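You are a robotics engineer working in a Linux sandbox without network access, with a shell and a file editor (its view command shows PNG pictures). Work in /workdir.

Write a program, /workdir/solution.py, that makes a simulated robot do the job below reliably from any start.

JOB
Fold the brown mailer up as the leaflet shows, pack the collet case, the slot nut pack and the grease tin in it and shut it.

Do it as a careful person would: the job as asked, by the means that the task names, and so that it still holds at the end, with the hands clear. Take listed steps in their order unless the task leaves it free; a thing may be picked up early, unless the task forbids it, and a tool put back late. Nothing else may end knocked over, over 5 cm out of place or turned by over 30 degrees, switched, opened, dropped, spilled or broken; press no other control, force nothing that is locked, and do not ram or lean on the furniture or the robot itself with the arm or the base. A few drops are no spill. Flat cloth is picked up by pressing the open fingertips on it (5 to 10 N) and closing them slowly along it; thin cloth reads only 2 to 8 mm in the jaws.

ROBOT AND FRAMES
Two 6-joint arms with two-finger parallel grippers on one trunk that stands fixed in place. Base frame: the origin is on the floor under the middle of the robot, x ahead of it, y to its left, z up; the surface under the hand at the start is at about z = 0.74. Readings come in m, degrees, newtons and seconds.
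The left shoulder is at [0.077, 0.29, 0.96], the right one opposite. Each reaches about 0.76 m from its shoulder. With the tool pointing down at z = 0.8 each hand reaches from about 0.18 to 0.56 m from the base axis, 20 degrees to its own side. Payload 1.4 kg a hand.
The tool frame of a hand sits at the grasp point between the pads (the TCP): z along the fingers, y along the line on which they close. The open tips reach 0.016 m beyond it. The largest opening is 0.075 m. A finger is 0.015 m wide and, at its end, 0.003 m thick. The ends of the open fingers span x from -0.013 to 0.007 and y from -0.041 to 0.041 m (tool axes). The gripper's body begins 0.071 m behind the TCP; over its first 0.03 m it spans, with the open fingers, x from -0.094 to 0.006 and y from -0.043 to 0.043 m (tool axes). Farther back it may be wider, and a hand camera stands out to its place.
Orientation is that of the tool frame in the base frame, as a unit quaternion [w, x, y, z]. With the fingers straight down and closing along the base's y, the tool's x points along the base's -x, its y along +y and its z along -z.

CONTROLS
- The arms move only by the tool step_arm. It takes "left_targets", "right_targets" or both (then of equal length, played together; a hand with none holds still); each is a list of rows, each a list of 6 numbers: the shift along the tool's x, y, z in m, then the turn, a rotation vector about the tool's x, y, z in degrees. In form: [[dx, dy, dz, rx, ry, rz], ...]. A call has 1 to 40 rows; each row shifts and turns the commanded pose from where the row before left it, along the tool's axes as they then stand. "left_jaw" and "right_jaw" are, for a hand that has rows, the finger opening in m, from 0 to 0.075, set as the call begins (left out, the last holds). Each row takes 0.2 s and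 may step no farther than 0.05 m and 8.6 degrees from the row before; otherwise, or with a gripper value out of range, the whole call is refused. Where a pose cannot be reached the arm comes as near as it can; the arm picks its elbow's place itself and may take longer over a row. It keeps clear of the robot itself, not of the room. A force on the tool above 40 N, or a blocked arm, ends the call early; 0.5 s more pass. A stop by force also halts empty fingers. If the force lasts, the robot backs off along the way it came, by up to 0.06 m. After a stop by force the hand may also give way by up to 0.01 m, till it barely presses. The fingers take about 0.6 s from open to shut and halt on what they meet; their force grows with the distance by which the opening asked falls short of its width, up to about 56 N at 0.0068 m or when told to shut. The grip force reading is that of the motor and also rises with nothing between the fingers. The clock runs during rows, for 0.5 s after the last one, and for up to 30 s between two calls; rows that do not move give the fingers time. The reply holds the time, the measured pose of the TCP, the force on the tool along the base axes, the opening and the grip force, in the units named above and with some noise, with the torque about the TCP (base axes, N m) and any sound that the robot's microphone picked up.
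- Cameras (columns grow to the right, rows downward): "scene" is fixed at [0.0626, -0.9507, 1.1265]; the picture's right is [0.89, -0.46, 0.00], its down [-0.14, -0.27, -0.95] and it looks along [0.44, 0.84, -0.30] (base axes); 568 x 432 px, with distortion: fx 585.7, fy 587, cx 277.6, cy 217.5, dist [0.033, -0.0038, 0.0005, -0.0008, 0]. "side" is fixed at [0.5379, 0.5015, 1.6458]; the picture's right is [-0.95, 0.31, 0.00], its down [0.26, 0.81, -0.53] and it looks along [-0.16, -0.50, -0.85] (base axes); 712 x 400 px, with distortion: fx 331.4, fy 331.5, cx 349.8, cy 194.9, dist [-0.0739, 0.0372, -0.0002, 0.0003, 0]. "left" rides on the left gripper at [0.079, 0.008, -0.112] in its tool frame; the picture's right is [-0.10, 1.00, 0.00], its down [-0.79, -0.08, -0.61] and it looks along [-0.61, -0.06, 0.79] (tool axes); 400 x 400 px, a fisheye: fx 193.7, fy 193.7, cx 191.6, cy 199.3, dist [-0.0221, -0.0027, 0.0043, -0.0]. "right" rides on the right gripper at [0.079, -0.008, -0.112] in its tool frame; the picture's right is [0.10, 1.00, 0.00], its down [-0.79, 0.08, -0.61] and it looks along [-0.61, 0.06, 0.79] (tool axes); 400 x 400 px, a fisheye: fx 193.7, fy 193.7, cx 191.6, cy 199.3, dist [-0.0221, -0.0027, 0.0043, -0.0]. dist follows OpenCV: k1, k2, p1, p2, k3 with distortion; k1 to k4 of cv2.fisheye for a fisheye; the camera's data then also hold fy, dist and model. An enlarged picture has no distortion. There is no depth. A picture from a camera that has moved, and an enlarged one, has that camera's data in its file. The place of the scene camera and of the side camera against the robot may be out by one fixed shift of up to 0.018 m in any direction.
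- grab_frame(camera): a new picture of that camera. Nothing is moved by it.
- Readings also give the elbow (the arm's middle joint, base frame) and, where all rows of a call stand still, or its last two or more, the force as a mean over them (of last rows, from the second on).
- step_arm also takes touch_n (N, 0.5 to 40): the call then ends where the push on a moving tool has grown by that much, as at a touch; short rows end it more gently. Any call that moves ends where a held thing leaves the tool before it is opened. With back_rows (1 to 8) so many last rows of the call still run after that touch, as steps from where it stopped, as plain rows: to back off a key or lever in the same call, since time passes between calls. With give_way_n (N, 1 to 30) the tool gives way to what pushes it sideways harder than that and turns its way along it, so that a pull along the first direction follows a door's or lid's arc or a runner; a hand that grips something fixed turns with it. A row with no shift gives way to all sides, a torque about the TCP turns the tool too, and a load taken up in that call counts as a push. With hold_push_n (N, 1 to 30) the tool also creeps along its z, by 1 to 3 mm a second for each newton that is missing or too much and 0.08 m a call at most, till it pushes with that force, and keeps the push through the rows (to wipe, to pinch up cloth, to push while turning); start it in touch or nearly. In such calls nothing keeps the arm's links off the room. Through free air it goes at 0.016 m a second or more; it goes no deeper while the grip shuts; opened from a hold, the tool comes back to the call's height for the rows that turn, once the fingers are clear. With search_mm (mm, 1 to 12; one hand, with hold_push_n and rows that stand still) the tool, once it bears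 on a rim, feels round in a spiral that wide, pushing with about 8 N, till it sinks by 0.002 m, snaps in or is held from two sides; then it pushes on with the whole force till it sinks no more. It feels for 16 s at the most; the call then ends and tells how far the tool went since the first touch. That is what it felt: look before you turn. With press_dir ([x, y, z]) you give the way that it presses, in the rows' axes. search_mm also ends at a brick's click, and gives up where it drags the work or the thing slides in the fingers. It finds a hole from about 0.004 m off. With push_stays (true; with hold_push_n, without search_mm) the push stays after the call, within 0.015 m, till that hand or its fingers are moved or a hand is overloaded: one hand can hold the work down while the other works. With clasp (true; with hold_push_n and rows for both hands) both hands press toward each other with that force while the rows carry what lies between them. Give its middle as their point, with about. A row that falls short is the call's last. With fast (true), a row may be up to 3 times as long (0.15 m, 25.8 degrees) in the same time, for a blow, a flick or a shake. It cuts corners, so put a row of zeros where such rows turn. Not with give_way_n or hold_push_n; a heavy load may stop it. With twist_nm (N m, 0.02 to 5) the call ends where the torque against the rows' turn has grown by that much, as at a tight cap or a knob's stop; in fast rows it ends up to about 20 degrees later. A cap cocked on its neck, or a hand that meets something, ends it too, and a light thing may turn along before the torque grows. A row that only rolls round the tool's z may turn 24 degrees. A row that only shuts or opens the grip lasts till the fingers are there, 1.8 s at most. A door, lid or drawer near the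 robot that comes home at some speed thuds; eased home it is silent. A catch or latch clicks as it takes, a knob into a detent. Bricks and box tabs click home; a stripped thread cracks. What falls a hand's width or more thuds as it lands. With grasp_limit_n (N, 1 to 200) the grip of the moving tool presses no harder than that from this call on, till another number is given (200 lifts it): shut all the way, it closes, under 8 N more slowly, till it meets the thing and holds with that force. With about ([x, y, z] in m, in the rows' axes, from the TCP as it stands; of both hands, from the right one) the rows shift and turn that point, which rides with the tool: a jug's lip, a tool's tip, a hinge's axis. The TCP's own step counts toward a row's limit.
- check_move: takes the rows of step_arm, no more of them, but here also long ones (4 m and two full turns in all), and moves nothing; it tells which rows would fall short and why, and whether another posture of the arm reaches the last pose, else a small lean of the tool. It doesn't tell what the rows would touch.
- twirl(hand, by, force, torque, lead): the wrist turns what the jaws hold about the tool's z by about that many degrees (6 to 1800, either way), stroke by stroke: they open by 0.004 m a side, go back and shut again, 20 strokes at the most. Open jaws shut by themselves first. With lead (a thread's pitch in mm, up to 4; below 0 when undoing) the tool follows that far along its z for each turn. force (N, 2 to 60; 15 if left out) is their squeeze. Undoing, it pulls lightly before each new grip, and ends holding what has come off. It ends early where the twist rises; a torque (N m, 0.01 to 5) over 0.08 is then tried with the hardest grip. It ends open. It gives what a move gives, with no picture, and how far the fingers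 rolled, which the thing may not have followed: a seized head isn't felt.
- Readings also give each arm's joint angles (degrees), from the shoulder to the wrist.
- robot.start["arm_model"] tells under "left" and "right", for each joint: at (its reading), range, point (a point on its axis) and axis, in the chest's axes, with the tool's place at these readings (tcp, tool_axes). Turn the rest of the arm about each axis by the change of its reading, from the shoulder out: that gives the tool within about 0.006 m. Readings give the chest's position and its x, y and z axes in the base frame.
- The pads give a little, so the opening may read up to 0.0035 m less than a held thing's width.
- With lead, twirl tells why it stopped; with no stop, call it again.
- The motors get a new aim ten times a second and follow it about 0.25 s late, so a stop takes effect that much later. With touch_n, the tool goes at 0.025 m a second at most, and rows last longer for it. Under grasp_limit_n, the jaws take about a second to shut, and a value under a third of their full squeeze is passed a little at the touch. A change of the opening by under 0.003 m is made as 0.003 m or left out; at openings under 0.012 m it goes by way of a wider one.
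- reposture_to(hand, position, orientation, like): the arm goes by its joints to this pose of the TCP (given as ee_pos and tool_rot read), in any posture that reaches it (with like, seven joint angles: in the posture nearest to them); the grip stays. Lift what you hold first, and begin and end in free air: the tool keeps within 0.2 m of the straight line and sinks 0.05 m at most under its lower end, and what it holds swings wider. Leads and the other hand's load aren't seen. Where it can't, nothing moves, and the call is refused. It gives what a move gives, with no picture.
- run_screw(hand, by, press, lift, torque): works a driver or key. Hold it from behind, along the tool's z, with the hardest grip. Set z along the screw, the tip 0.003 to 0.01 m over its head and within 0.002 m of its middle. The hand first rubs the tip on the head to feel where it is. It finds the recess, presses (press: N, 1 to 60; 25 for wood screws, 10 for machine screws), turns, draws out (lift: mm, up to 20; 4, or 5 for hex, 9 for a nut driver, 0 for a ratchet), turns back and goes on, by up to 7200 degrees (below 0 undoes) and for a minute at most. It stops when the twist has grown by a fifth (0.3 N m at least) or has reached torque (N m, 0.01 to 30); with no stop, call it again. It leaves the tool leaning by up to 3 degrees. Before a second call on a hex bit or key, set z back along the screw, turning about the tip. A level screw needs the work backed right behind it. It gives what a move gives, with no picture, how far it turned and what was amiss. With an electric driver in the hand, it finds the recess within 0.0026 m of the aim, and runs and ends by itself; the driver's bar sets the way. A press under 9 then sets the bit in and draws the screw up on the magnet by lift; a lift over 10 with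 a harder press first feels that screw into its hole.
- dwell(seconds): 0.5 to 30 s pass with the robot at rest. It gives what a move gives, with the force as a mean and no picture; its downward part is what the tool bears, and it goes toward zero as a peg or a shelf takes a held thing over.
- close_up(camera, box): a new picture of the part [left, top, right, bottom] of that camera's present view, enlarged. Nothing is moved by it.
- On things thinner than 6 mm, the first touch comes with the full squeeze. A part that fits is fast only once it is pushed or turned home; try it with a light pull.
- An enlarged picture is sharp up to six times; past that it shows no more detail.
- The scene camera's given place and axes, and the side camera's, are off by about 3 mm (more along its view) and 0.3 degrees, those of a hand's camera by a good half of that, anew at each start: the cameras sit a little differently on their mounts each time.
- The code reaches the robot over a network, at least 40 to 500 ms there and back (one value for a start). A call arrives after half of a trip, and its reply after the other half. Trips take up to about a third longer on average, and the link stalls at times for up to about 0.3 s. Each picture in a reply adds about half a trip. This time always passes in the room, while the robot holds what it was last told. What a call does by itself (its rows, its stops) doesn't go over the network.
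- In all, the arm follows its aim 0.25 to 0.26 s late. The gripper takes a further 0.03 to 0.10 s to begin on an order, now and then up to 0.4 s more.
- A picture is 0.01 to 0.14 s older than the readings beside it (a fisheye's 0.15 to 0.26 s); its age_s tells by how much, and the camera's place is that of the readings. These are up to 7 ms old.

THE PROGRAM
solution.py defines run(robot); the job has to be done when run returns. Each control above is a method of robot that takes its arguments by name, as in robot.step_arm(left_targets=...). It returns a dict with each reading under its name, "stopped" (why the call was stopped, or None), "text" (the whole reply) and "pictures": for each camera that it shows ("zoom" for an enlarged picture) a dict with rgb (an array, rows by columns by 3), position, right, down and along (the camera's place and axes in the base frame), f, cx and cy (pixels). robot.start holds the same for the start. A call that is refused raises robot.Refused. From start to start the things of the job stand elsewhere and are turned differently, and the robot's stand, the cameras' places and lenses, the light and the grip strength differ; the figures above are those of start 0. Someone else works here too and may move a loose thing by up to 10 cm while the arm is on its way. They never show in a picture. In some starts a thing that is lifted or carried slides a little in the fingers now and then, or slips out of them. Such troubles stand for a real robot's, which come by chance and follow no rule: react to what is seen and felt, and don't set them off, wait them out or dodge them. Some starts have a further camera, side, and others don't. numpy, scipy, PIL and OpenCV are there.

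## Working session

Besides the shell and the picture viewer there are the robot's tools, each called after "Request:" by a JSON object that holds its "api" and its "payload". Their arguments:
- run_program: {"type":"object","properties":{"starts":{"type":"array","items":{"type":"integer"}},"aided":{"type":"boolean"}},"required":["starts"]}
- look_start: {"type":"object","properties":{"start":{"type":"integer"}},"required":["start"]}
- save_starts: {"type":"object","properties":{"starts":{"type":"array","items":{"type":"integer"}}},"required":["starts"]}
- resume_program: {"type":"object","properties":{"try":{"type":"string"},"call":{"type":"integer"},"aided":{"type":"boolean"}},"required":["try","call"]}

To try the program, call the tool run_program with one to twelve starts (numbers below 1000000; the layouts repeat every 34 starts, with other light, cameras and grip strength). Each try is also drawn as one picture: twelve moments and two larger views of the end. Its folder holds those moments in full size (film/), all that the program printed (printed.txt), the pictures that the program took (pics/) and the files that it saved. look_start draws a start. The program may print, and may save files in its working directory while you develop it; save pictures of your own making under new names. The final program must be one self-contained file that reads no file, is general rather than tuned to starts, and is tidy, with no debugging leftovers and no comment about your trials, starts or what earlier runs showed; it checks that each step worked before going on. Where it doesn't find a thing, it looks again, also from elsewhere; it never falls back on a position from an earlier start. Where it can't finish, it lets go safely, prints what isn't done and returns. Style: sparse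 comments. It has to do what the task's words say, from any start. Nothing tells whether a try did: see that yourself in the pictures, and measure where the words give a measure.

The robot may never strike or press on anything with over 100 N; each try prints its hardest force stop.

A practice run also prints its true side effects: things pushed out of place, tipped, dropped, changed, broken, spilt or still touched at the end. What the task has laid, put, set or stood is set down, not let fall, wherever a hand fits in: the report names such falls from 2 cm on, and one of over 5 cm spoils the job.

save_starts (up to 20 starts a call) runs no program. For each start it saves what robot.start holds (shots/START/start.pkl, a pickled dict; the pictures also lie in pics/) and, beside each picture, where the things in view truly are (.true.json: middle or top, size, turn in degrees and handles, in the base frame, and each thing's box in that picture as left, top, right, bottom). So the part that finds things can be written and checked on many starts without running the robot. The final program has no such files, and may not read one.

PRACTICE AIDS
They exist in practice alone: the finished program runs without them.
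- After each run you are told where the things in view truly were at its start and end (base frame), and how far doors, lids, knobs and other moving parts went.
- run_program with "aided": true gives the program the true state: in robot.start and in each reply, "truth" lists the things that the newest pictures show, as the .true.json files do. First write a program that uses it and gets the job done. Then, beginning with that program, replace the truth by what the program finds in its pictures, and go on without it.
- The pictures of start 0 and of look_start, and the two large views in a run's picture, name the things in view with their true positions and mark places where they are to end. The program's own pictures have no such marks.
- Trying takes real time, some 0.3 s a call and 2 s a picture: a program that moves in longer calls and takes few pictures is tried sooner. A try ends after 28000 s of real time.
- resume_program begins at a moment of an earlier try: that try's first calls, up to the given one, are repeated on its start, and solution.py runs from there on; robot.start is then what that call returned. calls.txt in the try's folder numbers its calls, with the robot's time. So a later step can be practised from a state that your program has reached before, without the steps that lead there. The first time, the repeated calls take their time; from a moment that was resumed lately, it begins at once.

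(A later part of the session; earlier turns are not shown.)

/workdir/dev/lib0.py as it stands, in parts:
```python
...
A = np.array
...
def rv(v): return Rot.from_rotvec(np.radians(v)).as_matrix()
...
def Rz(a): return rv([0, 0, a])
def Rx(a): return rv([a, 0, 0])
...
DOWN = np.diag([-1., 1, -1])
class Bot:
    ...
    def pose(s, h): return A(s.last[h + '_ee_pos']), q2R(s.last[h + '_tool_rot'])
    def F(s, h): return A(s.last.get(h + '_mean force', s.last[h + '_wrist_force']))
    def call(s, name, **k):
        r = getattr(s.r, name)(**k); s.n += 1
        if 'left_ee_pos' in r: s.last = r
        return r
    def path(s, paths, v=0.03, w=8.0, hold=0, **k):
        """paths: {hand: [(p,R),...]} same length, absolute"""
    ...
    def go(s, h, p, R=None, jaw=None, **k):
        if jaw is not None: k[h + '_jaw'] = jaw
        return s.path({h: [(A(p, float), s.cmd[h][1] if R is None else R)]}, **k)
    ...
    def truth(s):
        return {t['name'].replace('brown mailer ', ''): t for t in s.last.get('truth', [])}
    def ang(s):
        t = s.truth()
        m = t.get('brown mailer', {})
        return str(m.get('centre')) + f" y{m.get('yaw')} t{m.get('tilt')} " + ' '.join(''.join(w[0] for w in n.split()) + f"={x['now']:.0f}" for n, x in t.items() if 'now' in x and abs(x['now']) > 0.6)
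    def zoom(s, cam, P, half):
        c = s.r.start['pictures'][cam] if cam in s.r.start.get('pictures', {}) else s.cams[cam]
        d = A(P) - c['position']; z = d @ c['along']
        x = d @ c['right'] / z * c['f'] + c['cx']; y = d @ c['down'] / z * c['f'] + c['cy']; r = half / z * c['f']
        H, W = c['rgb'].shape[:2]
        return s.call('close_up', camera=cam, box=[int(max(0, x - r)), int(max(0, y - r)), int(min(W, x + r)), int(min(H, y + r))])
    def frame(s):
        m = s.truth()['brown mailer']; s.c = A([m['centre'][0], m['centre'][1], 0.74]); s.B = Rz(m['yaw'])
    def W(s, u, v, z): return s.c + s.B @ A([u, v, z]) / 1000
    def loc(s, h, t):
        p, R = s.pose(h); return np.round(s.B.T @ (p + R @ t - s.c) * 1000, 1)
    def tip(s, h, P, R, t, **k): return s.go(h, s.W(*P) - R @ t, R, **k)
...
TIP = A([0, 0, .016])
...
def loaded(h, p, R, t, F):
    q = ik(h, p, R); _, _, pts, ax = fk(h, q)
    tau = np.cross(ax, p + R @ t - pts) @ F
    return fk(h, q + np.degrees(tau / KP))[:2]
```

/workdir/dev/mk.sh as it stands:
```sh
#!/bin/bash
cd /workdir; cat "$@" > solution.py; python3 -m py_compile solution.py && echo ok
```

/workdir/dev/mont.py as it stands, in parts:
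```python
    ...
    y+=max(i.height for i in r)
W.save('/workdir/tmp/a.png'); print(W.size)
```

Request:
{"api": "resume_program", "payload": {"try": "012_start9", "call": 40, "aided": true}}

```text
start 9: the program ran to its end; ended at 222 s after 29 calls; force stops 1, the hardest at 40 N; side effects: mailer is still touched; picture: runs/013_start9/film.png
truly, at the start (base frame, m): brown mailer middle [0.358, 0.008, 0.741], turned -91.0 degrees; collet case middle [0.331, -0.247, 0.75], turned 106.0 degrees; brown mailer inside top [0.362, 0.008, 0.743], turned -91.0 degrees; slot nut pack middle [0.457, -0.354, 0.751], turned -76.0 degrees; grease tin middle [0.347, 0.286, 0.749], turned -118.0 degrees; brown mailer right inner wall middle [0.354, -0.171, 0.741], turned to 0.0 degrees (shut 90.0, open 0.0); brown mailer right wall top middle [0.354, -0.142, 0.741], turned to 0.0 degrees (shut 90.0, open 0.0); brown mailer left front ear middle [0.281, 0.123, 0.741], turned to -0.0 degrees (shut 90.0, open 0.0); brown mailer left outer wall middle [0.361, 0.128, 0.741], turned to -0.0 degrees (shut 90.0, open 0.0); brown mailer left wall top middle [0.361, 0.158, 0.741], turned to 0.0 degrees (shut 90.0, open 0.0); brown mailer right outer wall middle [0.355, -0.112, 0.741], turned to -0.0 degrees (shut 90.0, open 0.0); brown mailer left inner wall middle [0.362, 0.187, 0.741], turned to 0.0 degrees (shut 90.0, open 0.0); brown mailer front wall middle [0.278, 0.01, 0.741], turned to 0.0 degrees (shut 90.0, open 0.0); brown mailer right front ear middle [0.276, -0.104, 0.741], turned to -0.0 degrees (shut 90.0, open 0.0); brown mailer right back ear middle [0.434, -0.107, 0.741], turned to 0.0 degrees (shut 90.0, open 0.0); brown mailer left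 back ear middle [0.44, 0.12, 0.741], turned to 0.0 degrees (shut 90.0, open 0.0)
truly, at the end (base frame, m): brown mailer middle [0.361, -0.04, 0.741], turned -92.0 degrees; collet case middle [0.333, -0.278, 0.75], turned 97.0 degrees; brown mailer inside top [0.365, -0.04, 0.743], turned -92.0 degrees; slot nut pack middle [0.457, -0.354, 0.751], turned -76.0 degrees; grease tin middle [0.347, 0.286, 0.749], turned -118.0 degrees; brown mailer right outer wall middle [0.356, -0.16, 0.742], turned to 0.6 degrees (shut 90.0, open 0.0); brown mailer left outer wall middle [0.365, 0.057, 0.768], turned to 82.8 degrees (shut 90.0, open 0.0); brown mailer left wall top middle [0.365, 0.06, 0.798], turned to 10.0 degrees (shut 90.0, open 0.0); brown mailer right wall top middle [0.355, -0.19, 0.742], turned to 0.8 degrees (shut 90.0, open 0.0); brown mailer right back ear middle [0.435, -0.156, 0.742], turned to 0.4 degrees (shut 90.0, open 0.0); brown mailer left front ear middle [0.286, 0.077, 0.742], turned to 0.4 degrees (shut 90.0, open 0.0); brown mailer left inner wall middle [0.365, 0.058, 0.827], turned to 1.1 degrees (shut 90.0, open 0.0); brown mailer right front ear middle [0.277, -0.15, 0.742], turned to 0.3 degrees (shut 90.0, open 0.0); brown mailer left back ear middle [0.445, 0.07, 0.742], turned to 0.3 degrees (shut 90.0, open 0.0); brown mailer right inner wall middle [0.354, -0.219, 0.743], turned to 0.7 degrees (shut 90.0, open 0.0); brown mailer back wall middle [0.442, -0.043, 0.741], turned to 0.0 degrees (shut 90.0, open 0.0)
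truly, parts that move: brown mailer right inner wall turns from 90 (shut) to 0 (open) degrees: 0 at the start, 0 to 0.7 on the way, 0.7 at the end; brown mailer right wall top turns from 90 (shut) to 0 (open) degrees: 0 at the start, 0 to 1 on the way, 0.8 at the end; brown mailer left front ear turns from 90 (shut) to 0 (open) degrees: -0 at the start, -0 to 0.5 on the way, 0.4 at the end; brown mailer left outer wall turns from 90 (shut) to 0 (open) degrees: -0 at the start, -0 to 140.7 on the way, 82.8 at the end; brown mailer left wall top turns from 90 (shut) to 0 (open) degrees: 0 at the start, 0 to 20.8 on the way, 10 at the end; brown mailer right outer wall turns from 90 (shut) to 0 (open) degrees: -0 at the start, -0 to 0.9 on the way, 0.6 at the end; brown mailer left inner wall turns from 90 (shut) to 0 (open) degrees: 0 at the start, -1.6 to 7.6 on the way, 1.1 at the end; brown mailer front wall turns from 90 (shut) to 0 (open) degrees: 0 at the start, 0 to 0.4 on the way, 0 at the end
[0.361, -0.039, 0.741] y-92.0 t0 liw=1 lwt=10 low=29 row=1
arc75 [-102.3   -2.8   41.6] [-2.5  0.6 -1. ] [0.361, -0.039, 0.741] y-92.0 t0 lwt=10 low=73 liw=1 row=1 rwt=1
back [-135.1   -0.9    7.9] [ 0.2 -0.8  0.6] [0.361, -0.039, 0.741] y-92.0 t0 lwt=10 low=36 liw=1 row=1 rwt=1
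arc90 [-91.2  -2.2  41.1] [-2.3  1.2 -0.6] [0.361, -0.039, 0.741] y-92.0 t0 lwt=10 low=89 liw=1 row=1 rwt=1
back [-136.3   -1.6    7.9] [ 0.6 -1.1  0.3] [0.361, -0.039, 0.741] y-92.0 t0 lwt=10 low=44 liw=1 row=1 rwt=1
arc105 [-83.4  -4.8  33.7] [-2.6 -0.1 -0.2] [0.361, -0.039, 0.741] y-92.0 t0 low=104 lwt=10 liw=1 row=1 rwt=1
back [-135.    -0.7    8. ] [ 0.4 -1.   0.8] [0.361, -0.039, 0.741] y-92.0 t0 lwt=10 low=52 liw=1 row=1 rwt=1
arc120 [-74.2  -6.   27.1] [-2.7 -0.2 -0. ] [0.361, -0.04, 0.741] y-92.0 t0 low=123 lwt=10 liw=1 rwt=1 riw=1
back [-135.1   -0.     8.3] [ 0.1 -0.4  0.4] [0.361, -0.04, 0.741] y-92.0 t0 low=63 lwt=10 rwt=1 liw=1 riw=1
arc135 [-67.   -7.4  23.6] [-3.3 -1.5  1.4] [0.361, -0.04, 0.741] y-92.0 t0 low=138 lwt=10 liw=1 rwt=1 riw=1
back [-135.    -1.4    8.5] [ 0.1 -1.3  0.7] [0.361, -0.04, 0.741] y-92.0 t0 low=73 lwt=10 rwt=1 liw=1 riw=1
arc150 [-65.5  -8.3  22.7] [-4.4 -2.2  5.6] [0.361, -0.04, 0.741] y-92.0 t0 low=140 lwt=10 liw=1 rwt=1 riw=1
back [-134.6   -0.9    8.5] [ 0.4 -0.9  0.8] [0.361, -0.04, 0.741] y-92.0 t0 low=79 lwt=10 rwt=1 liw=1 riw=1
arc165 [-64.4  -9.5  21.5] [-4.8 -2.3  9.9] [0.361, -0.04, 0.741] y-92.0 t0 low=140 lwt=10 liw=1 rwt=1 riw=1
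back [-134.3   -2.2    7.8] [ 0.2 -0.8  0.5] [0.361, -0.04, 0.741] y-92.0 t0 low=82 lwt=10 rwt=1 liw=1 riw=1
arc175 [-63.7  -9.2  21.3] [-4.  -1.8 12.8] [0.361, -0.04, 0.741] y-92.0 t0 low=141 lwt=10 liw=1 rwt=1 riw=1
back [-131.7    1.8   17.6] [ 0.3 -0.4  0.4] [0.361, -0.04, 0.741] y-92.0 t0 low=83 lwt=10 rwt=1 liw=1 riw=1
later [-132.4    1.7   17. ] [ 0.2 -0.3  0.5] [0.361, -0.04, 0.741] y-92.0 t0 low=83 lwt=10 rwt=1 liw=1 riw=1
again [-72.4  -7.3  31.6] [-0.9 -0.4 -0.9] [0.361, -0.04, 0.741] y-92.0 t0 low=123 lwt=10 liw=1 rwt=1 riw=1
held [-71.9  -6.6  32.5] [-1.4 -0.1 -0.5] [0.361, -0.04, 0.741] y-92.0 t0 low=123 lwt=10 liw=1 rwt=1 riw=1
back [-135.2   -1.2    9. ] [ 0.3 -0.4  0.6] [0.361, -0.04, 0.741] y-92.0 t0 low=83 lwt=10 rwt=1 liw=1 riw=1
```

```bash
cd /workdir
cat > dev/e3.py <<'E'
def run(robot):
    b = Bot(robot); b.frame(); print(b.ang())
    def at(h, P, R, t, F=(0, 0, 0)): return loaded(h, b.W(*P) - R @ t, R, t, b.B @ A(F, float))
    h = 'left'
    def st(tag): print(tag, b.loc(h, t), np.round(b.B.T @ b.F(h), 1), b.truth()['left outer wall']['now'], b.last['t'])
    Rr = Rx(40) @ DOWN
    def hold(u, f):
        b.go('right', b.pose('right')[0] + [0, 0, .03])
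        b.tip('right', (u, 0, 30), Rr, TIP, jaw=0)
        b.tip('right', (u, 0, 4), Rr, TIP)
        b.path({'right': [at('right', (u, 0, 5), Rr, TIP, (0, 0, -f))]}, hold=1)
    hold(50, 20); b.frame()
    R = Rx(-50) @ DOWN; t = A([0, -.003, .016])
    def arc(a, f):
        c, s = np.cos(np.radians(a)), np.sin(np.radians(a))
        R = Rx(-50 + max(0, a - 100) * .6) @ DOWN
        return at(h, (-93 - 42 * c - 2 * s, 0, 2 + 42 * s - 2 * c), R, t, (f * s, 0, f * c))
    for amax, f, wait in ((100, 5, 0), (100, 5, 0), (100, 5, 0), (100, 5, 5), (100, 5, 25), (125, 5, 0), (125, 5, 20), (140, 5, 0), (140, 5, 0), (140, 5, 10), (140, 12, 0), (140, 25, 0), (140, 25, 10)):
        b.path({h: [arc(a, 5) for a in np.arange(25, amax + 1, 15)] + [arc(amax, 5), arc(amax, f)]}, hold=1)
        if wait: b.call('dwell', seconds=wait)
        st(f'arc{amax} {f} {wait}')
        b.path({h: [arc(a, 0) for a in np.arange(amax, 34, -20)]}, hold=2); st('      back')
    b.tip(h, (-170, 0, 60), R, t); b.tip(h, (-170, 0, 140), R, t); R = Rx(-10) @ DOWN
    for u in (-130, -160, -190):
        b.tip(h, (-100, 0, 135), R, TIP); b.tip(h, (-70, 0, 135), R, TIP);b.tip(h, (-70, 0, 60), R, TIP)
        b.tip(h, (u, 0, 50 if u > -170 else 30), R, TIP, hold=2); st('reverse')
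        b.tip(h, (-70, 0, 60), R, TIP, hold=2); st('      back'); b.tip(h, (-70, 0, 135), R, TIP)
E
dev/mk.sh dev/lib0.py dev/e3.py
```

```text
ok
```

Request:
{"api": "resume_program", "payload": {"try": "012_start9", "call": 40, "aided": true}}

```text
start 9: the program ran to its end; ended at 283 s after 55 calls; force stops 0; side effects: mailer is still touched; picture: runs/014_start9/film.png
truly, at the start (base frame, m): brown mailer middle [0.358, 0.008, 0.741], turned -91.0 degrees; collet case middle [0.331, -0.247, 0.75], turned 106.0 degrees; brown mailer inside top [0.362, 0.008, 0.743], turned -91.0 degrees; slot nut pack middle [0.457, -0.354, 0.751], turned -76.0 degrees; grease tin middle [0.347, 0.286, 0.749], turned -118.0 degrees; brown mailer right inner wall middle [0.354, -0.171, 0.741], turned to 0.0 degrees (shut 90.0, open 0.0); brown mailer right wall top middle [0.354, -0.142, 0.741], turned to 0.0 degrees (shut 90.0, open 0.0); brown mailer left front ear middle [0.281, 0.123, 0.741], turned to -0.0 degrees (shut 90.0, open 0.0); brown mailer left outer wall middle [0.361, 0.128, 0.741], turned to -0.0 degrees (shut 90.0, open 0.0); brown mailer left wall top middle [0.361, 0.158, 0.741], turned to 0.0 degrees (shut 90.0, open 0.0); brown mailer right outer wall middle [0.355, -0.112, 0.741], turned to -0.0 degrees (shut 90.0, open 0.0); brown mailer left inner wall middle [0.362, 0.187, 0.741], turned to 0.0 degrees (shut 90.0, open 0.0); brown mailer front wall middle [0.278, 0.01, 0.741], turned to 0.0 degrees (shut 90.0, open 0.0); brown mailer right front ear middle [0.276, -0.104, 0.741], turned to -0.0 degrees (shut 90.0, open 0.0); brown mailer right back ear middle [0.434, -0.107, 0.741], turned to 0.0 degrees (shut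 90.0, open 0.0); brown mailer left back ear middle [0.44, 0.12, 0.741], turned to 0.0 degrees (shut 90.0, open 0.0)
truly, at the end (base frame, m): brown mailer middle [0.362, -0.04, 0.741], turned -92.0 degrees; collet case middle [0.333, -0.278, 0.75], turned 97.0 degrees; brown mailer inside top [0.366, -0.04, 0.743], turned -92.0 degrees; slot nut pack middle [0.457, -0.354, 0.751], turned -76.0 degrees; grease tin middle [0.347, 0.286, 0.749], turned -118.0 degrees; brown mailer right outer wall middle [0.357, -0.16, 0.742], turned to 0.6 degrees (shut 90.0, open 0.0); brown mailer right wall top middle [0.356, -0.19, 0.742], turned to 0.8 degrees (shut 90.0, open 0.0); brown mailer right back ear middle [0.436, -0.156, 0.742], turned to 0.4 degrees (shut 90.0, open 0.0); brown mailer right front ear middle [0.278, -0.15, 0.742], turned to 0.4 degrees (shut 90.0, open 0.0); brown mailer back wall middle [0.442, -0.043, 0.742], turned to 0.0 degrees (shut 90.0, open 0.0); brown mailer front wall middle [0.281, -0.037, 0.742], turned to 0.2 degrees (shut 90.0, open 0.0); brown mailer right inner wall middle [0.354, -0.219, 0.743], turned to 0.6 degrees (shut 90.0, open 0.0); brown mailer left wall top middle [0.367, 0.102, 0.77], turned to 6.3 degrees (shut 90.0, open 0.0); brown mailer left inner wall middle [0.368, 0.126, 0.787], turned to -1.6 degrees (shut 90.0, open 0.0); brown mailer left outer wall middle [0.366, 0.076, 0.755], turned to 29.8 degrees (shut 90.0, open 0.0); brown mailer left front ear middle [0.287, 0.077, 0.742], turned to 0.4 degrees (shut 90.0, open 0.0)
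truly, parts that move: brown mailer right inner wall turns from 90 (shut) to 0 (open) degrees: 0 at the start, 0 to 0.6 on the way, 0.6 at the end; brown mailer right wall top turns from 90 (shut) to 0 (open) degrees: 0 at the start, 0 to 1 on the way, 0.8 at the end; brown mailer left front ear turns from 90 (shut) to 0 (open) degrees: -0 at the start, -0 to 0.4 on the way, 0.4 at the end; brown mailer left outer wall turns from 90 (shut) to 0 (open) degrees: -0 at the start, -0 to 141.6 on the way, 29.8 at the end; brown mailer left wall top turns from 90 (shut) to 0 (open) degrees: 0 at the start, 0 to 10.3 on the way, 6.3 at the end; brown mailer right outer wall turns from 90 (shut) to 0 (open) degrees: -0 at the start, -0 to 0.7 on the way, 0.6 at the end; brown mailer left inner wall turns from 90 (shut) to 0 (open) degrees: 0 at the start, -2 to 1.4 on the way, -1.6 at the end; brown mailer front wall turns from 90 (shut) to 0 (open) degrees: 0 at the start, 0 to 0.3 on the way, 0.2 at the end
[0.361, -0.039, 0.741] y-92.0 t0 liw=1 lwt=10 low=29 row=1
arc100 5 0 [-86.6  -3.5  38.9] [-2.5  0.   0.3] 97.0 112.3
      back [-126.6    4.9   25.3] [ 0.3 -0.8  0.7] 47.9 114.3
arc100 5 0 [-84.5  -2.4  39.4] [-2.1  0.1  0.2] 100.2 116.8
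      back [-127.     4.2   23.7] [ 0.7 -0.9  0.2] 51.8 118.8
arc100 5 0 [-84.6  -1.5  39.1] [-2.   0.6 -0.4] 100.3 121.4
      back [-126.2    5.8   25.6] [ 0.2 -0.5  0.7] 54.0 123.3
arc100 5 5 [-85.1  -3.   40. ] [-1.8  0.5 -0.1] 99.4 131.6
      back [-126.8    6.2   25.7] [ 0.1 -0.8  0.5] 56.3 133.6
arc100 5 25 [-83.8  -3.5  39.4] [-1.9  0.2  0.1] 101.3 161.9
      back [-127.2    5.7   25.7] [-0.1 -1.   0.7] 58.2 163.8
arc125 5 0 [-72.6  -5.8  23.6] [-2.7 -0.5  0.2] 131.5 166.8
      back [-126.2    5.3   26.5] [ 0.2 -0.3  0.5] 67.1 169.2
arc125 5 20 [-70.1  -7.2  25.3] [-2.1 -0.8  0.2] 133.3 192.8
      back [-124.3    4.8   27.8] [ 0.2 -0.4  0.7] 78.9 195.2
arc140 5 0 [-67.2  -8.   22.6] [-3.8 -2.4  3. ] 138.6 198.6
      back [-127.5    4.3   24.1] [ 0.5 -0.6  0.8] 80.6 201.3
arc140 5 0 [-67.2  -8.6  22.5] [-4.  -1.8  3.7] 139.1 204.7
      back [-127.3    3.8   25.2] [0.1 0.2 0.3] 81.4 207.4
arc140 5 10 [-66.8  -9.2  22.8] [-4.1 -1.9  3.1] 138.9 221.6
      back [-127.6    4.8   24.9] [ 0.2 -0.5  0.4] 82.4 224.3
arc140 12 0 [-66.5  -9.3  21.2] [-8.5 -1.6  9.6] 140.5 227.7
      back [-129.2    1.1   23.8] [ 0.5 -0.7  0.4] 82.8 230.4
arc140 25 0 [-64.1 -10.2  20.5] [-14.4  -1.9  17. ] 141.5 234.0
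      back [-127.7    4.    23.7] [ 0.3 -0.4  0.4] 83.4 237.0
arc140 25 10 [-63.3  -9.2  21.1] [-15.   -1.4  17.8] 141.6 251.3
      back [-128.1    3.6   24.3] [-0.1 -0.4  0.7] 84.3 254.2
reverse [-125.1   -2.4   39.8] [ 1.8  1.6 -0.3] 40.6 262.6
      back [-70.1   0.4  55.9] [-1.3 -1.7  0.3] 64.4 264.3
reverse [-156.5   -1.8   39.5] [ 0.7  1.8 -0.8] 24.3 271.0
      back [-68.2   0.8  57. ] [-1.1 -2.2 -0.1] 47.8 272.9
reverse [-188.    -4.9   20.2] [ 0.5  0.9 -0.5] 7.3 279.7
      back [-68.9  -0.7  56.7] [-1.  -1.5 -0.1] 29.8 281.9
```

```bash
cd /workdir
cat > dev/cam.py <<'E'
import numpy as np, cv2, json, pickle, glob
def project(c, P):
    d = np.asarray(P) - c['position']; x, y, z = d @ c['right'], d @ c['down'], d @ c['along']
    k = c.get('dist')
    if c.get('model') == 'fisheye':
        r = np.hypot(x, y) + 1e-12; t = np.arctan2(r, z); t2 = t * t
        s = t * (1 + t2 * (k[0] + t2 * (k[1] + t2 * (k[2] + t2 * k[3])))) / r; x, y = x * s, y * s; ok = t < 1.15
    else:
        ok = z > .01; z = np.maximum(z, .01); x, y = x / z, y / z; r2 = x * x + y * y; ok &= r2 < 2.5
        if k is not None:
            s = 1 + r2 * (k[0] + r2 * (k[1] + r2 * k[4]))
            x, y = x * s + 2 * k[2] * x * y + k[3] * (r2 + 2 * x * x), y * s + k[2] * (r2 + 2 * y * y) + 2 * k[3] * x * y
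    u, v = x * c['f'] + c['cx'], y * c.get('fy', c['f']) + c['cy']; H, W = c['rgb'].shape[:2]
    return u, v, ok & (u >= 0) & (v >= 0) & (u <= W - 1) & (v <= H - 1)
def truth(s):
    th = {}
    for f in glob.glob(f'/workdir/shots/{s}/pics/*.true.json'):
        for t in json.load(open(f))['things']: th[t['name']] = t
    return th
def start(s): return pickle.load(open(f'/workdir/shots/{s}/start.pkl', 'rb'))
E
cat > tmp/top.py <<'E'
import sys; sys.path.insert(0,'dev')
from cam import *
S=250
X,Y=np.meshgrid(np.arange(1.0,0,-1/S),np.arange(.8,-.8,-1/S),indexing='ij')
P=np.stack([X,Y,np.full_like(X,.74)],-1)
tiles=[]
for s in range(34):
    d=start(s); out=np.zeros(X.shape+(3,),np.uint8); best=np.zeros(X.shape)
    for n in ('scene','right','left','side'):
        c=d['pictures'][n]; u,v,ok=project(c,P)
        im=cv2.remap(c['rgb'],u.astype('f4'),v.astype('f4'),cv2.INTER_LINEAR)
        h=cv2.cvtColor(im,cv2.COLOR_RGB2HSV)
        sc=ok*(1+2*((h[...,1]>70)&(h[...,2]>35))+.1*('scene','right','left','side').index(n))
        m=sc>best; out[m]=im[m]; best[m]=sc[m]
    for x in np.arange(.1,1,.1): cv2.line(out,(0,int((1-x)*S)),(8 if round(x*10)%5 else 20,int((1-x)*S)),(255,255,0))
    cv2.line(out,(int(.8*S),0),(int(.8*S),10),(255,255,0))
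    cv2.putText(out,str(s),(25,20),0,.6,(255,255,0),2); tiles.append(out)
tiles+=[tiles[0]*0]*2
for k in range(1):
    W=np.vstack([np.hstack(tiles[i*5:i*5+5]) for i in range(7)])
    cv2.imwrite('tmp/a.png',W[...,::-1])
E
python3 tmp/top.py
```

```text
(no output)
```

View /workdir/tmp/a.png

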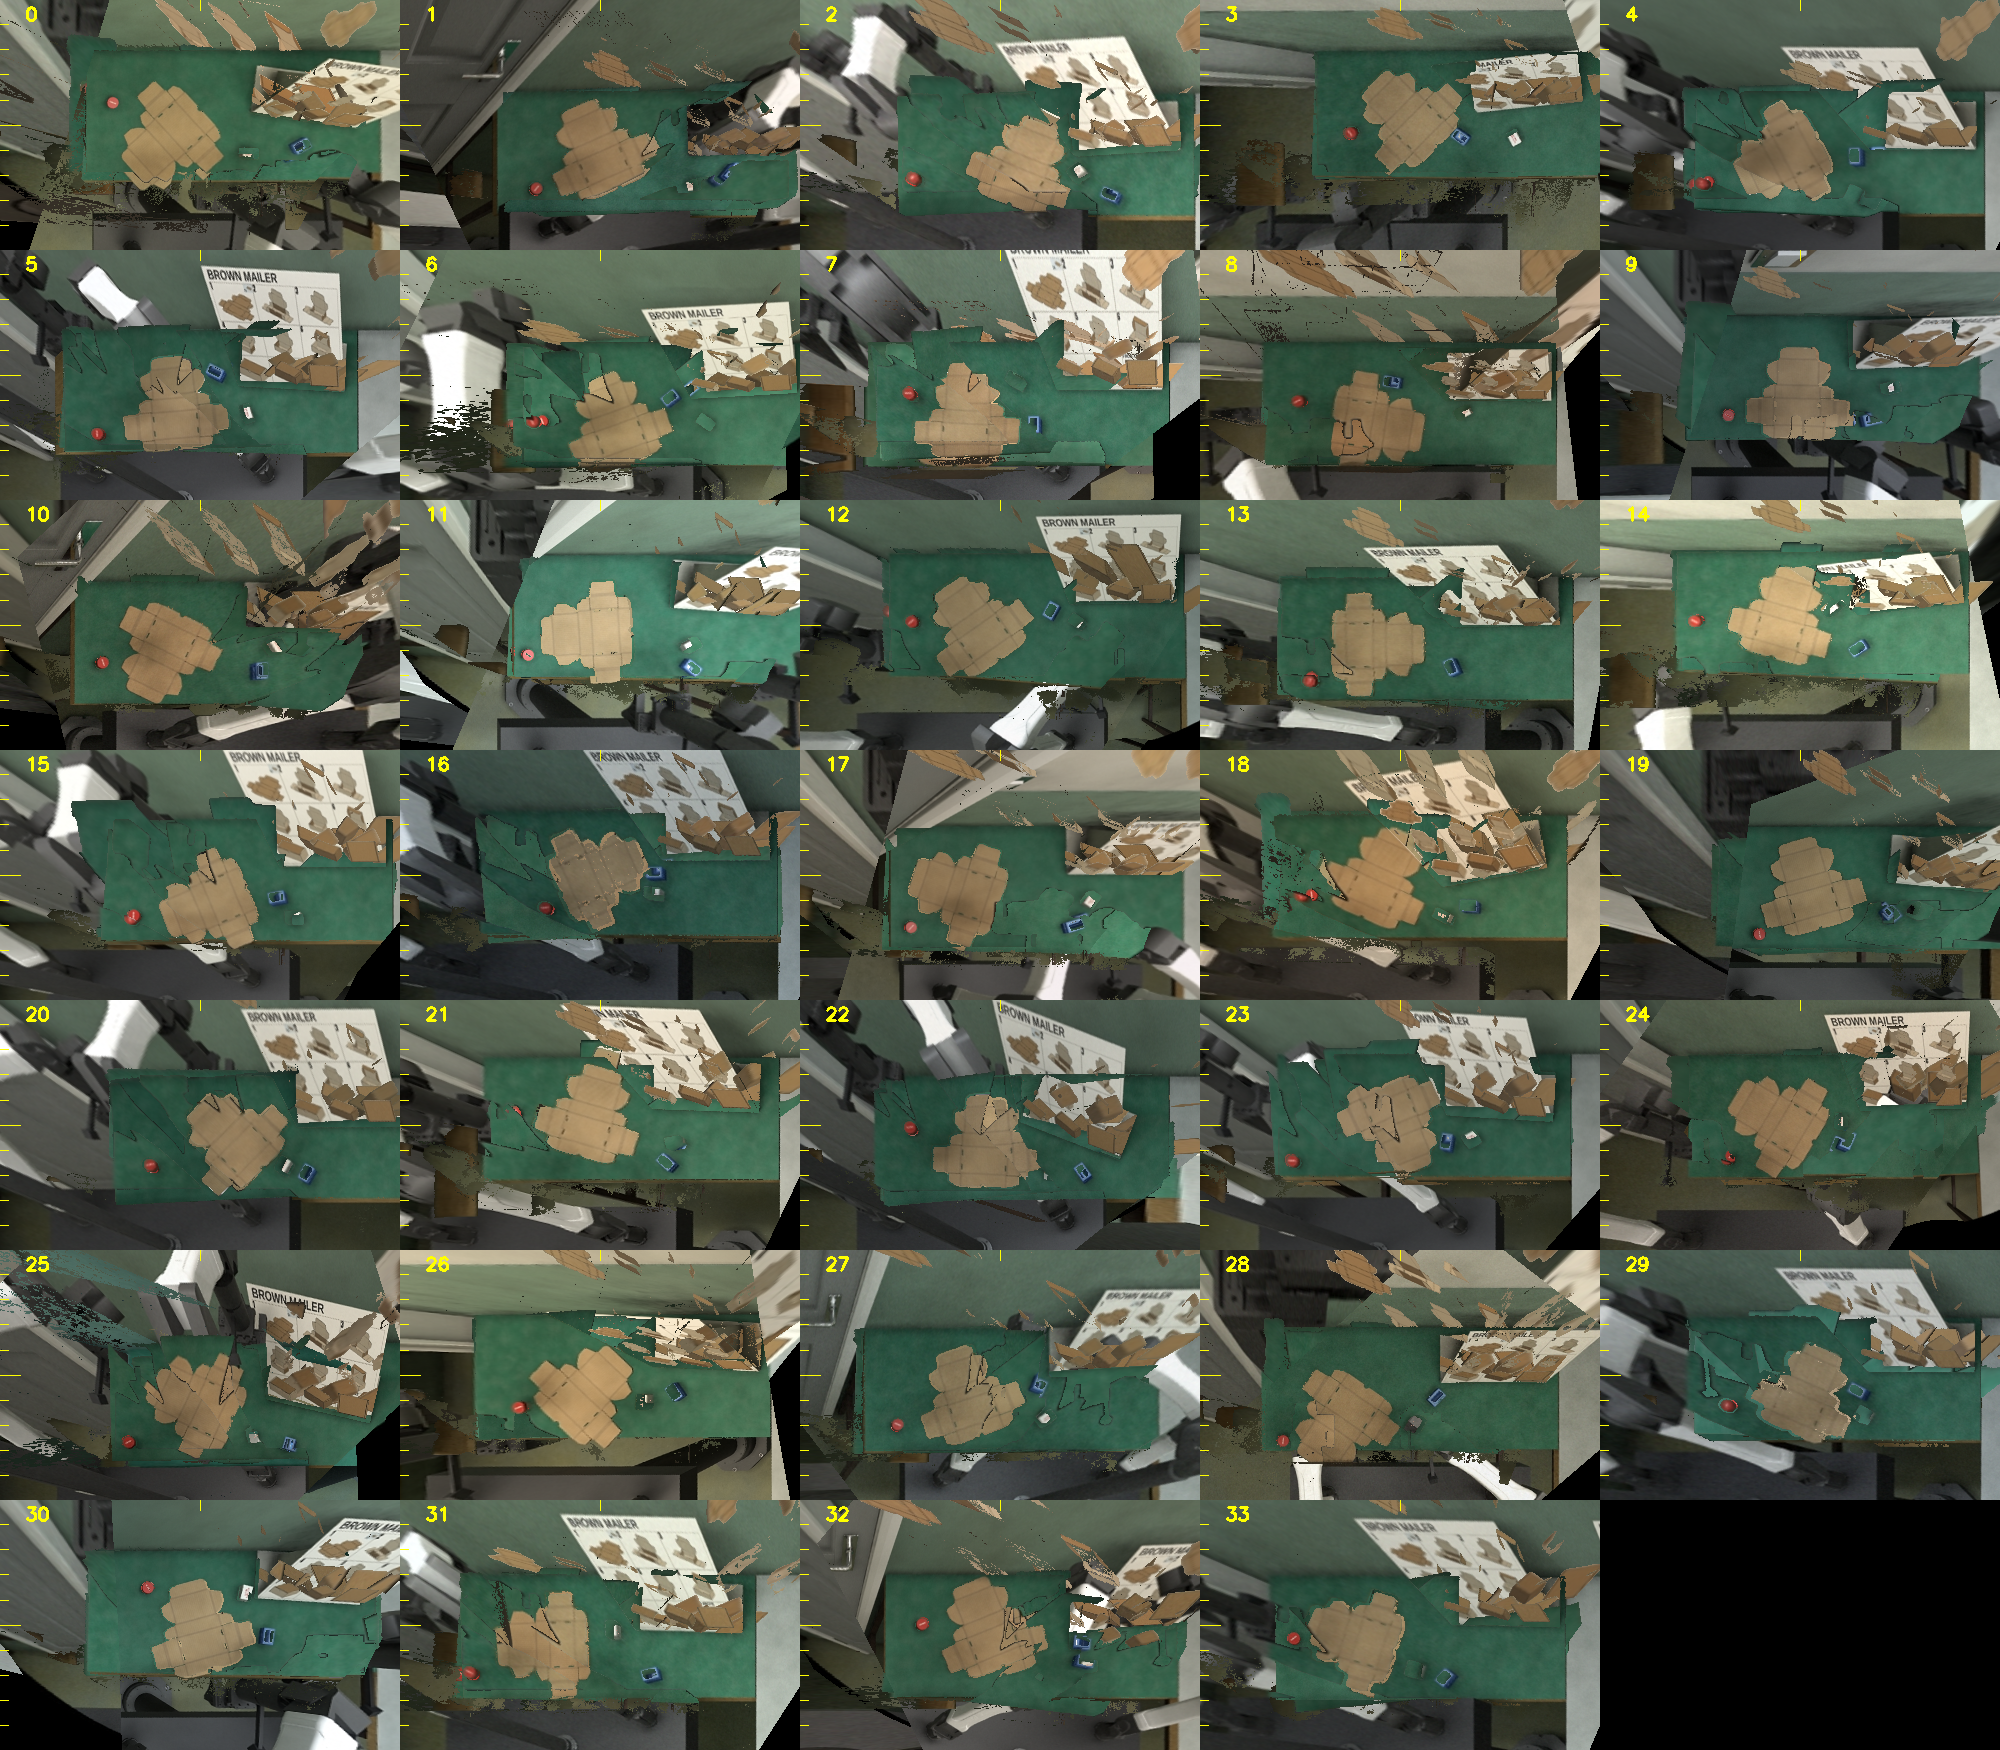

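```bash
cd /workdir
cat > dev/model.py <<'E'
# ---------------------------------------------------------------- the mailer
# Blank frame, mm: u along the length, v toward the lid, z up from the table.
def _mirror(pts): return [(-u, v) for u, v in pts[::-1]]
def _sym(pts): return pts + _mirror(pts)
def _flip(pts): return [(u, -v) for u, v in pts[::-1]]
_EAR = [(90, 57), (136.5, 57), (140, 60.5), (140, 88.5), (115.5, 102.6), (90, 105)]
_WING = [(82, 108.5), (95, 111), (104, 118), (114, 131), (125.8, 154), (125.8, 189), (82, 204.5)]
# name: parent, point on the crease, way from the crease to the free edge, outline
PANELS = {'base': (None, (0, 0), (0, 1), _sym([(93.2, -54), (93.2, 54)])),
          'front': ('base', (0, -54), (0, -1), _sym([(90, -106.6), (90, -54)])),
          'back': ('base', (0, 54), (0, 1), _sym([(90, 54), (90, 107.1)])),
          'lid': ('back', (0, 107.1), (0, 1), _sym([(82, 107.1), (82, 211.7)])),
          'tuck': ('lid', (0, 211.7), (0, 1), _sym([(77.3, 211.7), (77.3, 240), (74, 248), (68, 254.5), (56, 257.3)]))}
for _n, _s in (('L', -1), ('R', 1)):
    _m = _mirror if _s < 0 else list
    PANELS.update({
        'fear' + _n: ('front', (90 * _s, 0), (_s, 0), _m(_flip(_EAR))),
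        'bear' + _n: ('back', (90 * _s, 0), (_s, 0), _m(_EAR)),
        'wing' + _n: ('lid', (82 * _s, 0), (_s, 0), _m(_WING)),
        'outer' + _n: ('base', (93.2 * _s, 0), (_s, 0), _m([(93.2, -55.3), (146.3, -55.3), (146.3, 55.3), (93.2, 55.3)])),
        'top' + _n: ('outer' + _n, (146.3 * _s, 0), (_s, 0), _m([(146.3, -52), (153.1, -51.6), (153.1, 51.6), (146.3, 52)])),
        'inner' + _n: ('top' + _n, (153.1 * _s, 0), (_s, 0), _m([(153.1, -51.6), (204.2, -48.3), (204.2, 48.3), (153.1, 51.6)]))})
NAMES = list(PANELS)
CREASES = NAMES[1:]
HALF = 1.5


def panel_frames(angles):
    """Rotation and shift that take each panel's flat (u, v, 0) into the blank frame."""
    out = {'base': (np.eye(3), A([0, 0, HALF]))}
    for n in CREASES:
        parent, (u, v), (du, dv), _ = PANELS[n]
        R, t = out[parent]
        turn, p = rv(A([dv, -du, 0]) * angles.get(n, 0.)), A([u, v, 0.])
        out[n] = R @ turn, t + R @ (p - turn @ p)
    return out


def _edge_samples():
    rows = []
    for i, n in enumerate(NAMES):
        poly = A(PANELS[n][3], float)
        for a, b in zip(poly, np.roll(poly, -1, 0)):
            length = np.linalg.norm(b - a)
            d = (b - a) / length
            for s in (np.arange(int(length / 6)) + .5) / max(int(length / 6), 1):
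                rows.append([i, *(a + (b - a) * s), *d])
    for u in (-87, 87):
        for v in (-33, -27, -21, 21, 27, 33):
            rows += [[0, u - 2.4, v, 0, 1], [0, u + 2.4, v, 0, -1]]
    return A(rows)


EDGES = _edge_samples()
E
cat > tmp/fit0.py <<'E'
import sys; sys.path.insert(0,'/workdir/dev')
from lib0 import *
from cam import project, truth, start
exec(open('/workdir/dev/model.py').read())
from scipy.ndimage import map_coordinates
def inside(poly,p):
    poly=A(poly,float); e=np.roll(poly,-1,0)-poly
    return ((e[:,0]*(p[:,None,1]-poly[:,1])-e[:,1]*(p[:,None,0]-poly[:,0]))>=0).all(1)
E=EDGES; nrm=np.c_[E[:,4],-E[:,3]]; q=E[:,1:3]+nrm*4.5
keep=~np.any([inside(PANELS[n][3],q) for n in NAMES],0)&~((abs(E[:,1])<13)&(E[:,2]<-100))
E=E[keep]; nrm=nrm[keep]
def feat(rgb):
    L=np.log(rgb.astype('f4')+8); return L[...,0]-L[...,1], L.mean(-1)
def fitcam(c,cen,yaw,draw=None):
    c=dict(c); a,l=feat(c['rgb']); B=Rz(yaw); lin=c['rgb'].astype('f4'); a2=lin[...,0]-lin[...,1]
    P=cen+(np.c_[E[:,1:3],np.full(len(E),3)]/1000)@B.T; N=np.c_[nrm,0*nrm[:,0]]@B.T
    R0_=np.c_[c['right'],c['down'],c['along']]; p0=c['position'].copy(); x=np.zeros(6)
    def cam(x):
        R=rv(x[3:])@R0_; return dict(c,position=p0+x[:3]/1000,right=R[:,0],down=R[:,1],along=R[:,2])
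    for L in (24,20,14,10,6,4,3,3):
        k=cam(x); Q=P.copy(); Q[((k['position']-P)*N).sum(1)>0,2]-=.003
        u,v,ok=project(k,Q); u2,v2,_=project(k,Q+np.cross([0,0,1],N)*.001); t=np.c_[u2-u,v2-v]; t/=np.linalg.norm(t,axis=1)[:,None]; n=np.c_[-t[:,1],t[:,0]]
        u3,v3,_=project(k,Q+N*.001); n*=np.sign(n[:,0]*(u3-u)+n[:,1]*(v3-v))[:,None]
        s=np.arange(-L-2,L+2.01,.5); X=[v[:,None]+n[:,1:]*s,u[:,None]+n[:,:1]*s]
        pr=map_coordinates(a2,X,order=1); pa=map_coordinates(a,X,order=1); pl=map_coordinates(l,X,order=1)
        g=(pr[:,2:-6]-pr[:,6:-2])*((pa[:,:-8]-pa[:,8:])>.25)*(pa[:,:-8]>-.05)*(pa[:,8:]<-.2); ss=s[4:-4]
        j=g.argmax(1); i=np.arange(len(j)); ok&=(g[i,j]>8)&(j>0)&(j<len(ss)-1); j=np.clip(j,1,len(ss)-2)
        d=ss[j]+.25*(g[i,j-1]-g[i,j+1])/np.minimum(g[i,j-1]-2*g[i,j]+g[i,j+1],-1e-6)
        J=[]
        for m in range(6):
            e=np.zeros(6); e[m]=.1; uu,vv,_=project(cam(x+e),Q); J.append(((uu-u)*n[:,0]+(vv-v)*n[:,1])/.1)
        J=A(J).T[ok]; d=d[ok]; dx=np.zeros(6); pri=A([.03]*3+[.1]*3)*(L/4)
        for it in range(8):
            r=d-J@dx; w=1/(1+(r/(L/8))**2)
            dx=np.linalg.solve((J.T*w)@J+np.diag(pri**2),(J.T*w)@d-pri**2*x)
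        x+=dx
    if draw is not None:
        im=cv2.resize(c['rgb'],None,fx=2,fy=2); u,v,_=project(cam(x),Q)
        for uu,vv,o in zip(u,v,ok): cv2.circle(im,(int(uu*2+1),int(vv*2+1)),1,(255,0,0) if o else (0,0,255),-1)
        draw.append(im)
    return x,int((abs(r)<.7).sum()),int(ok.sum()),np.median(abs(r))
def pose_of(th):
    m=th['brown mailer']; c=A(m['centre']); num=0
    for n,uv in (('left inner wall',(-179,0)),('right inner wall',(179,0)),('lid',(0,159.5)),('tuck flap',(0,235)),('left lid wing',(-101.2,160.7)),('right lid wing',(101.2,160.7))):
        if 'brown mailer '+n in th:
            d=A(th['brown mailer '+n]['centre'])-c; num+=complex(d[0],d[1])*complex(*uv).conjugate()
    return A([c[0],c[1],.74]),np.degrees(np.angle(num))
if __name__=='__main__':
  for s in range(0,34,2):
    d=start(s); cen,yaw=pose_of(truth(s))
    for h in ('left','right'):
        c=d['pictures'][h]; x,n,n2,res=fitcam(c,cen,yaw)
        tip=A(d[h+'_ee_pos']); et=x[:3]+(rv(x[3:])-np.eye(3))@(tip-c['position'])*1000
        print(s,h[0],'tcp mm',et.round(1),'deg',x[3:].round(1),n,n2,round(res,2))
E
python3 tmp/fit0.py
```

```text
0 l tcp mm [ 0.6 -8.8 -4.1] deg [-1.3 -4.9 -0.3] 156 160 0.16
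0 r tcp mm [ 3.9 -5.3 -5.4] deg [-2.4  0.5  0.5] 131 140 0.15
2 l tcp mm [-0.1 -3.  -6.6] deg [-0.  -1.3 -2.2] 181 190 0.15
2 r tcp mm [-1.9  1.6 -3.6] deg [1.5 1.9 4.5] 185 190 0.13
4 l tcp mm [ 8.3  6.9 -7.3] deg [3.2 1.3 2.3] 196 208 0.2
4 r tcp mm [ 1.2  0.6 -4.4] deg [-0.4 -0.3 -0.3] 186 194 0.13
6 l tcp mm [ 3.2  9.2 -2.7] deg [ 3.6  0.1 -0.1] 161 173 0.12
6 r tcp mm [ 1.2  2.9 -2.7] deg [ 2.  -2.3 -1.3] 169 175 0.15
8 l tcp mm [-2.5 -0.3 -0.2] deg [ 2.1 -4.   0.5] 170 182 0.11
8 r tcp mm [ 0.8  6.5 -5.8] deg [-0.4 -2.3 -0.8] 173 179 0.14
10 l tcp mm [ 1.6  2.  -2. ] deg [0.8 0.9 1. ] 185 194 0.15
10 r tcp mm [ 1.7  3.6 -3.5] deg [-0.6 -3.   4.7] 174 182 0.13
12 l tcp mm [ 4.4 -1.5 -4.1] deg [ 0.4 -0.4  4.9] 172 182 0.11
12 r tcp mm [ 6.9  1.1 -3.8] deg [ 2.1 -2.   1.1] 180 181 0.08
14 l tcp mm [ 2.4 10.1  0.9] deg [1.4 1.9 3.1] 140 144 0.13
14 r tcp mm [ 0.7  6.9 -2.8] deg [ 0.3 -2.4  2.6] 178 186 0.16
16 l tcp mm [ 0.7  3.3 -3.3] deg [-0.6  0.7 -5. ] 182 192 0.17
16 r tcp mm [ 1.2  2.9 -3.3] deg [ 0.7  0.1 -1.6] 181 186 0.12
18 l tcp mm [ 2.1  4.3 -5.2] deg [ 1.5 -0.2  1.6] 178 185 0.15
18 r tcp mm [ 2.6 -4.2 -6.8] deg [-1.2  2.1  1.2] 171 179 0.18
20 l tcp mm [ 2.4  4.4 -5.5] deg [ 0.8 -0.5 -2.8] 182 192 0.15
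20 r tcp mm [-1.8  4.5 -0.2] deg [ 0.8  1.3 -1.6] 185 190 0.11
22 l tcp mm [ 1.8  4.1 -3. ] deg [ 2.4 -0.5 -5.4] 189 201 0.17
22 r tcp mm [-0.6  0.2 -5.2] deg [ 1.3 -0.2 -0.6] 190 199 0.15
24 l tcp mm [-1.1  5.5 -0.4] deg [1.3 0.1 0. ] 128 139 0.12
24 r tcp mm [-0.5  3.1 -2.1] deg [-1.5 -0.7 -2.6] 146 150 0.09
26 l tcp mm [ 0.5  1.  -1.5] deg [ 0.9  0.8 -2.6] 157 166 0.14
26 r tcp mm [-1.   4.2 -3.7] deg [ 0.2 -0.7  0.1] 159 166 0.11
28 l tcp mm [ 1.7 -1.9 -1.2] deg [-0.4 -0.6 -0.6] 155 166 0.18
28 r tcp mm [ 1.8 -1.6 -5.8] deg [0.3 0.7 2.4] 129 138 0.16
30 l tcp mm [-2.   2.6 -3.3] deg [-0.4  0.1  1.1] 153 163 0.12
30 r tcp mm [ 3.9  3.3 -6.7] deg [-0.1 -0.  -0.2] 153 163 0.23
32 l tcp mm [ 0.7 -1.5 -4.5] deg [-0.7 -1.8  6.8] 189 198 0.11
32 r tcp mm [-2.5  1.5  1.4] deg [ 1.5  2.1 -1.2] 158 165 0.14
```

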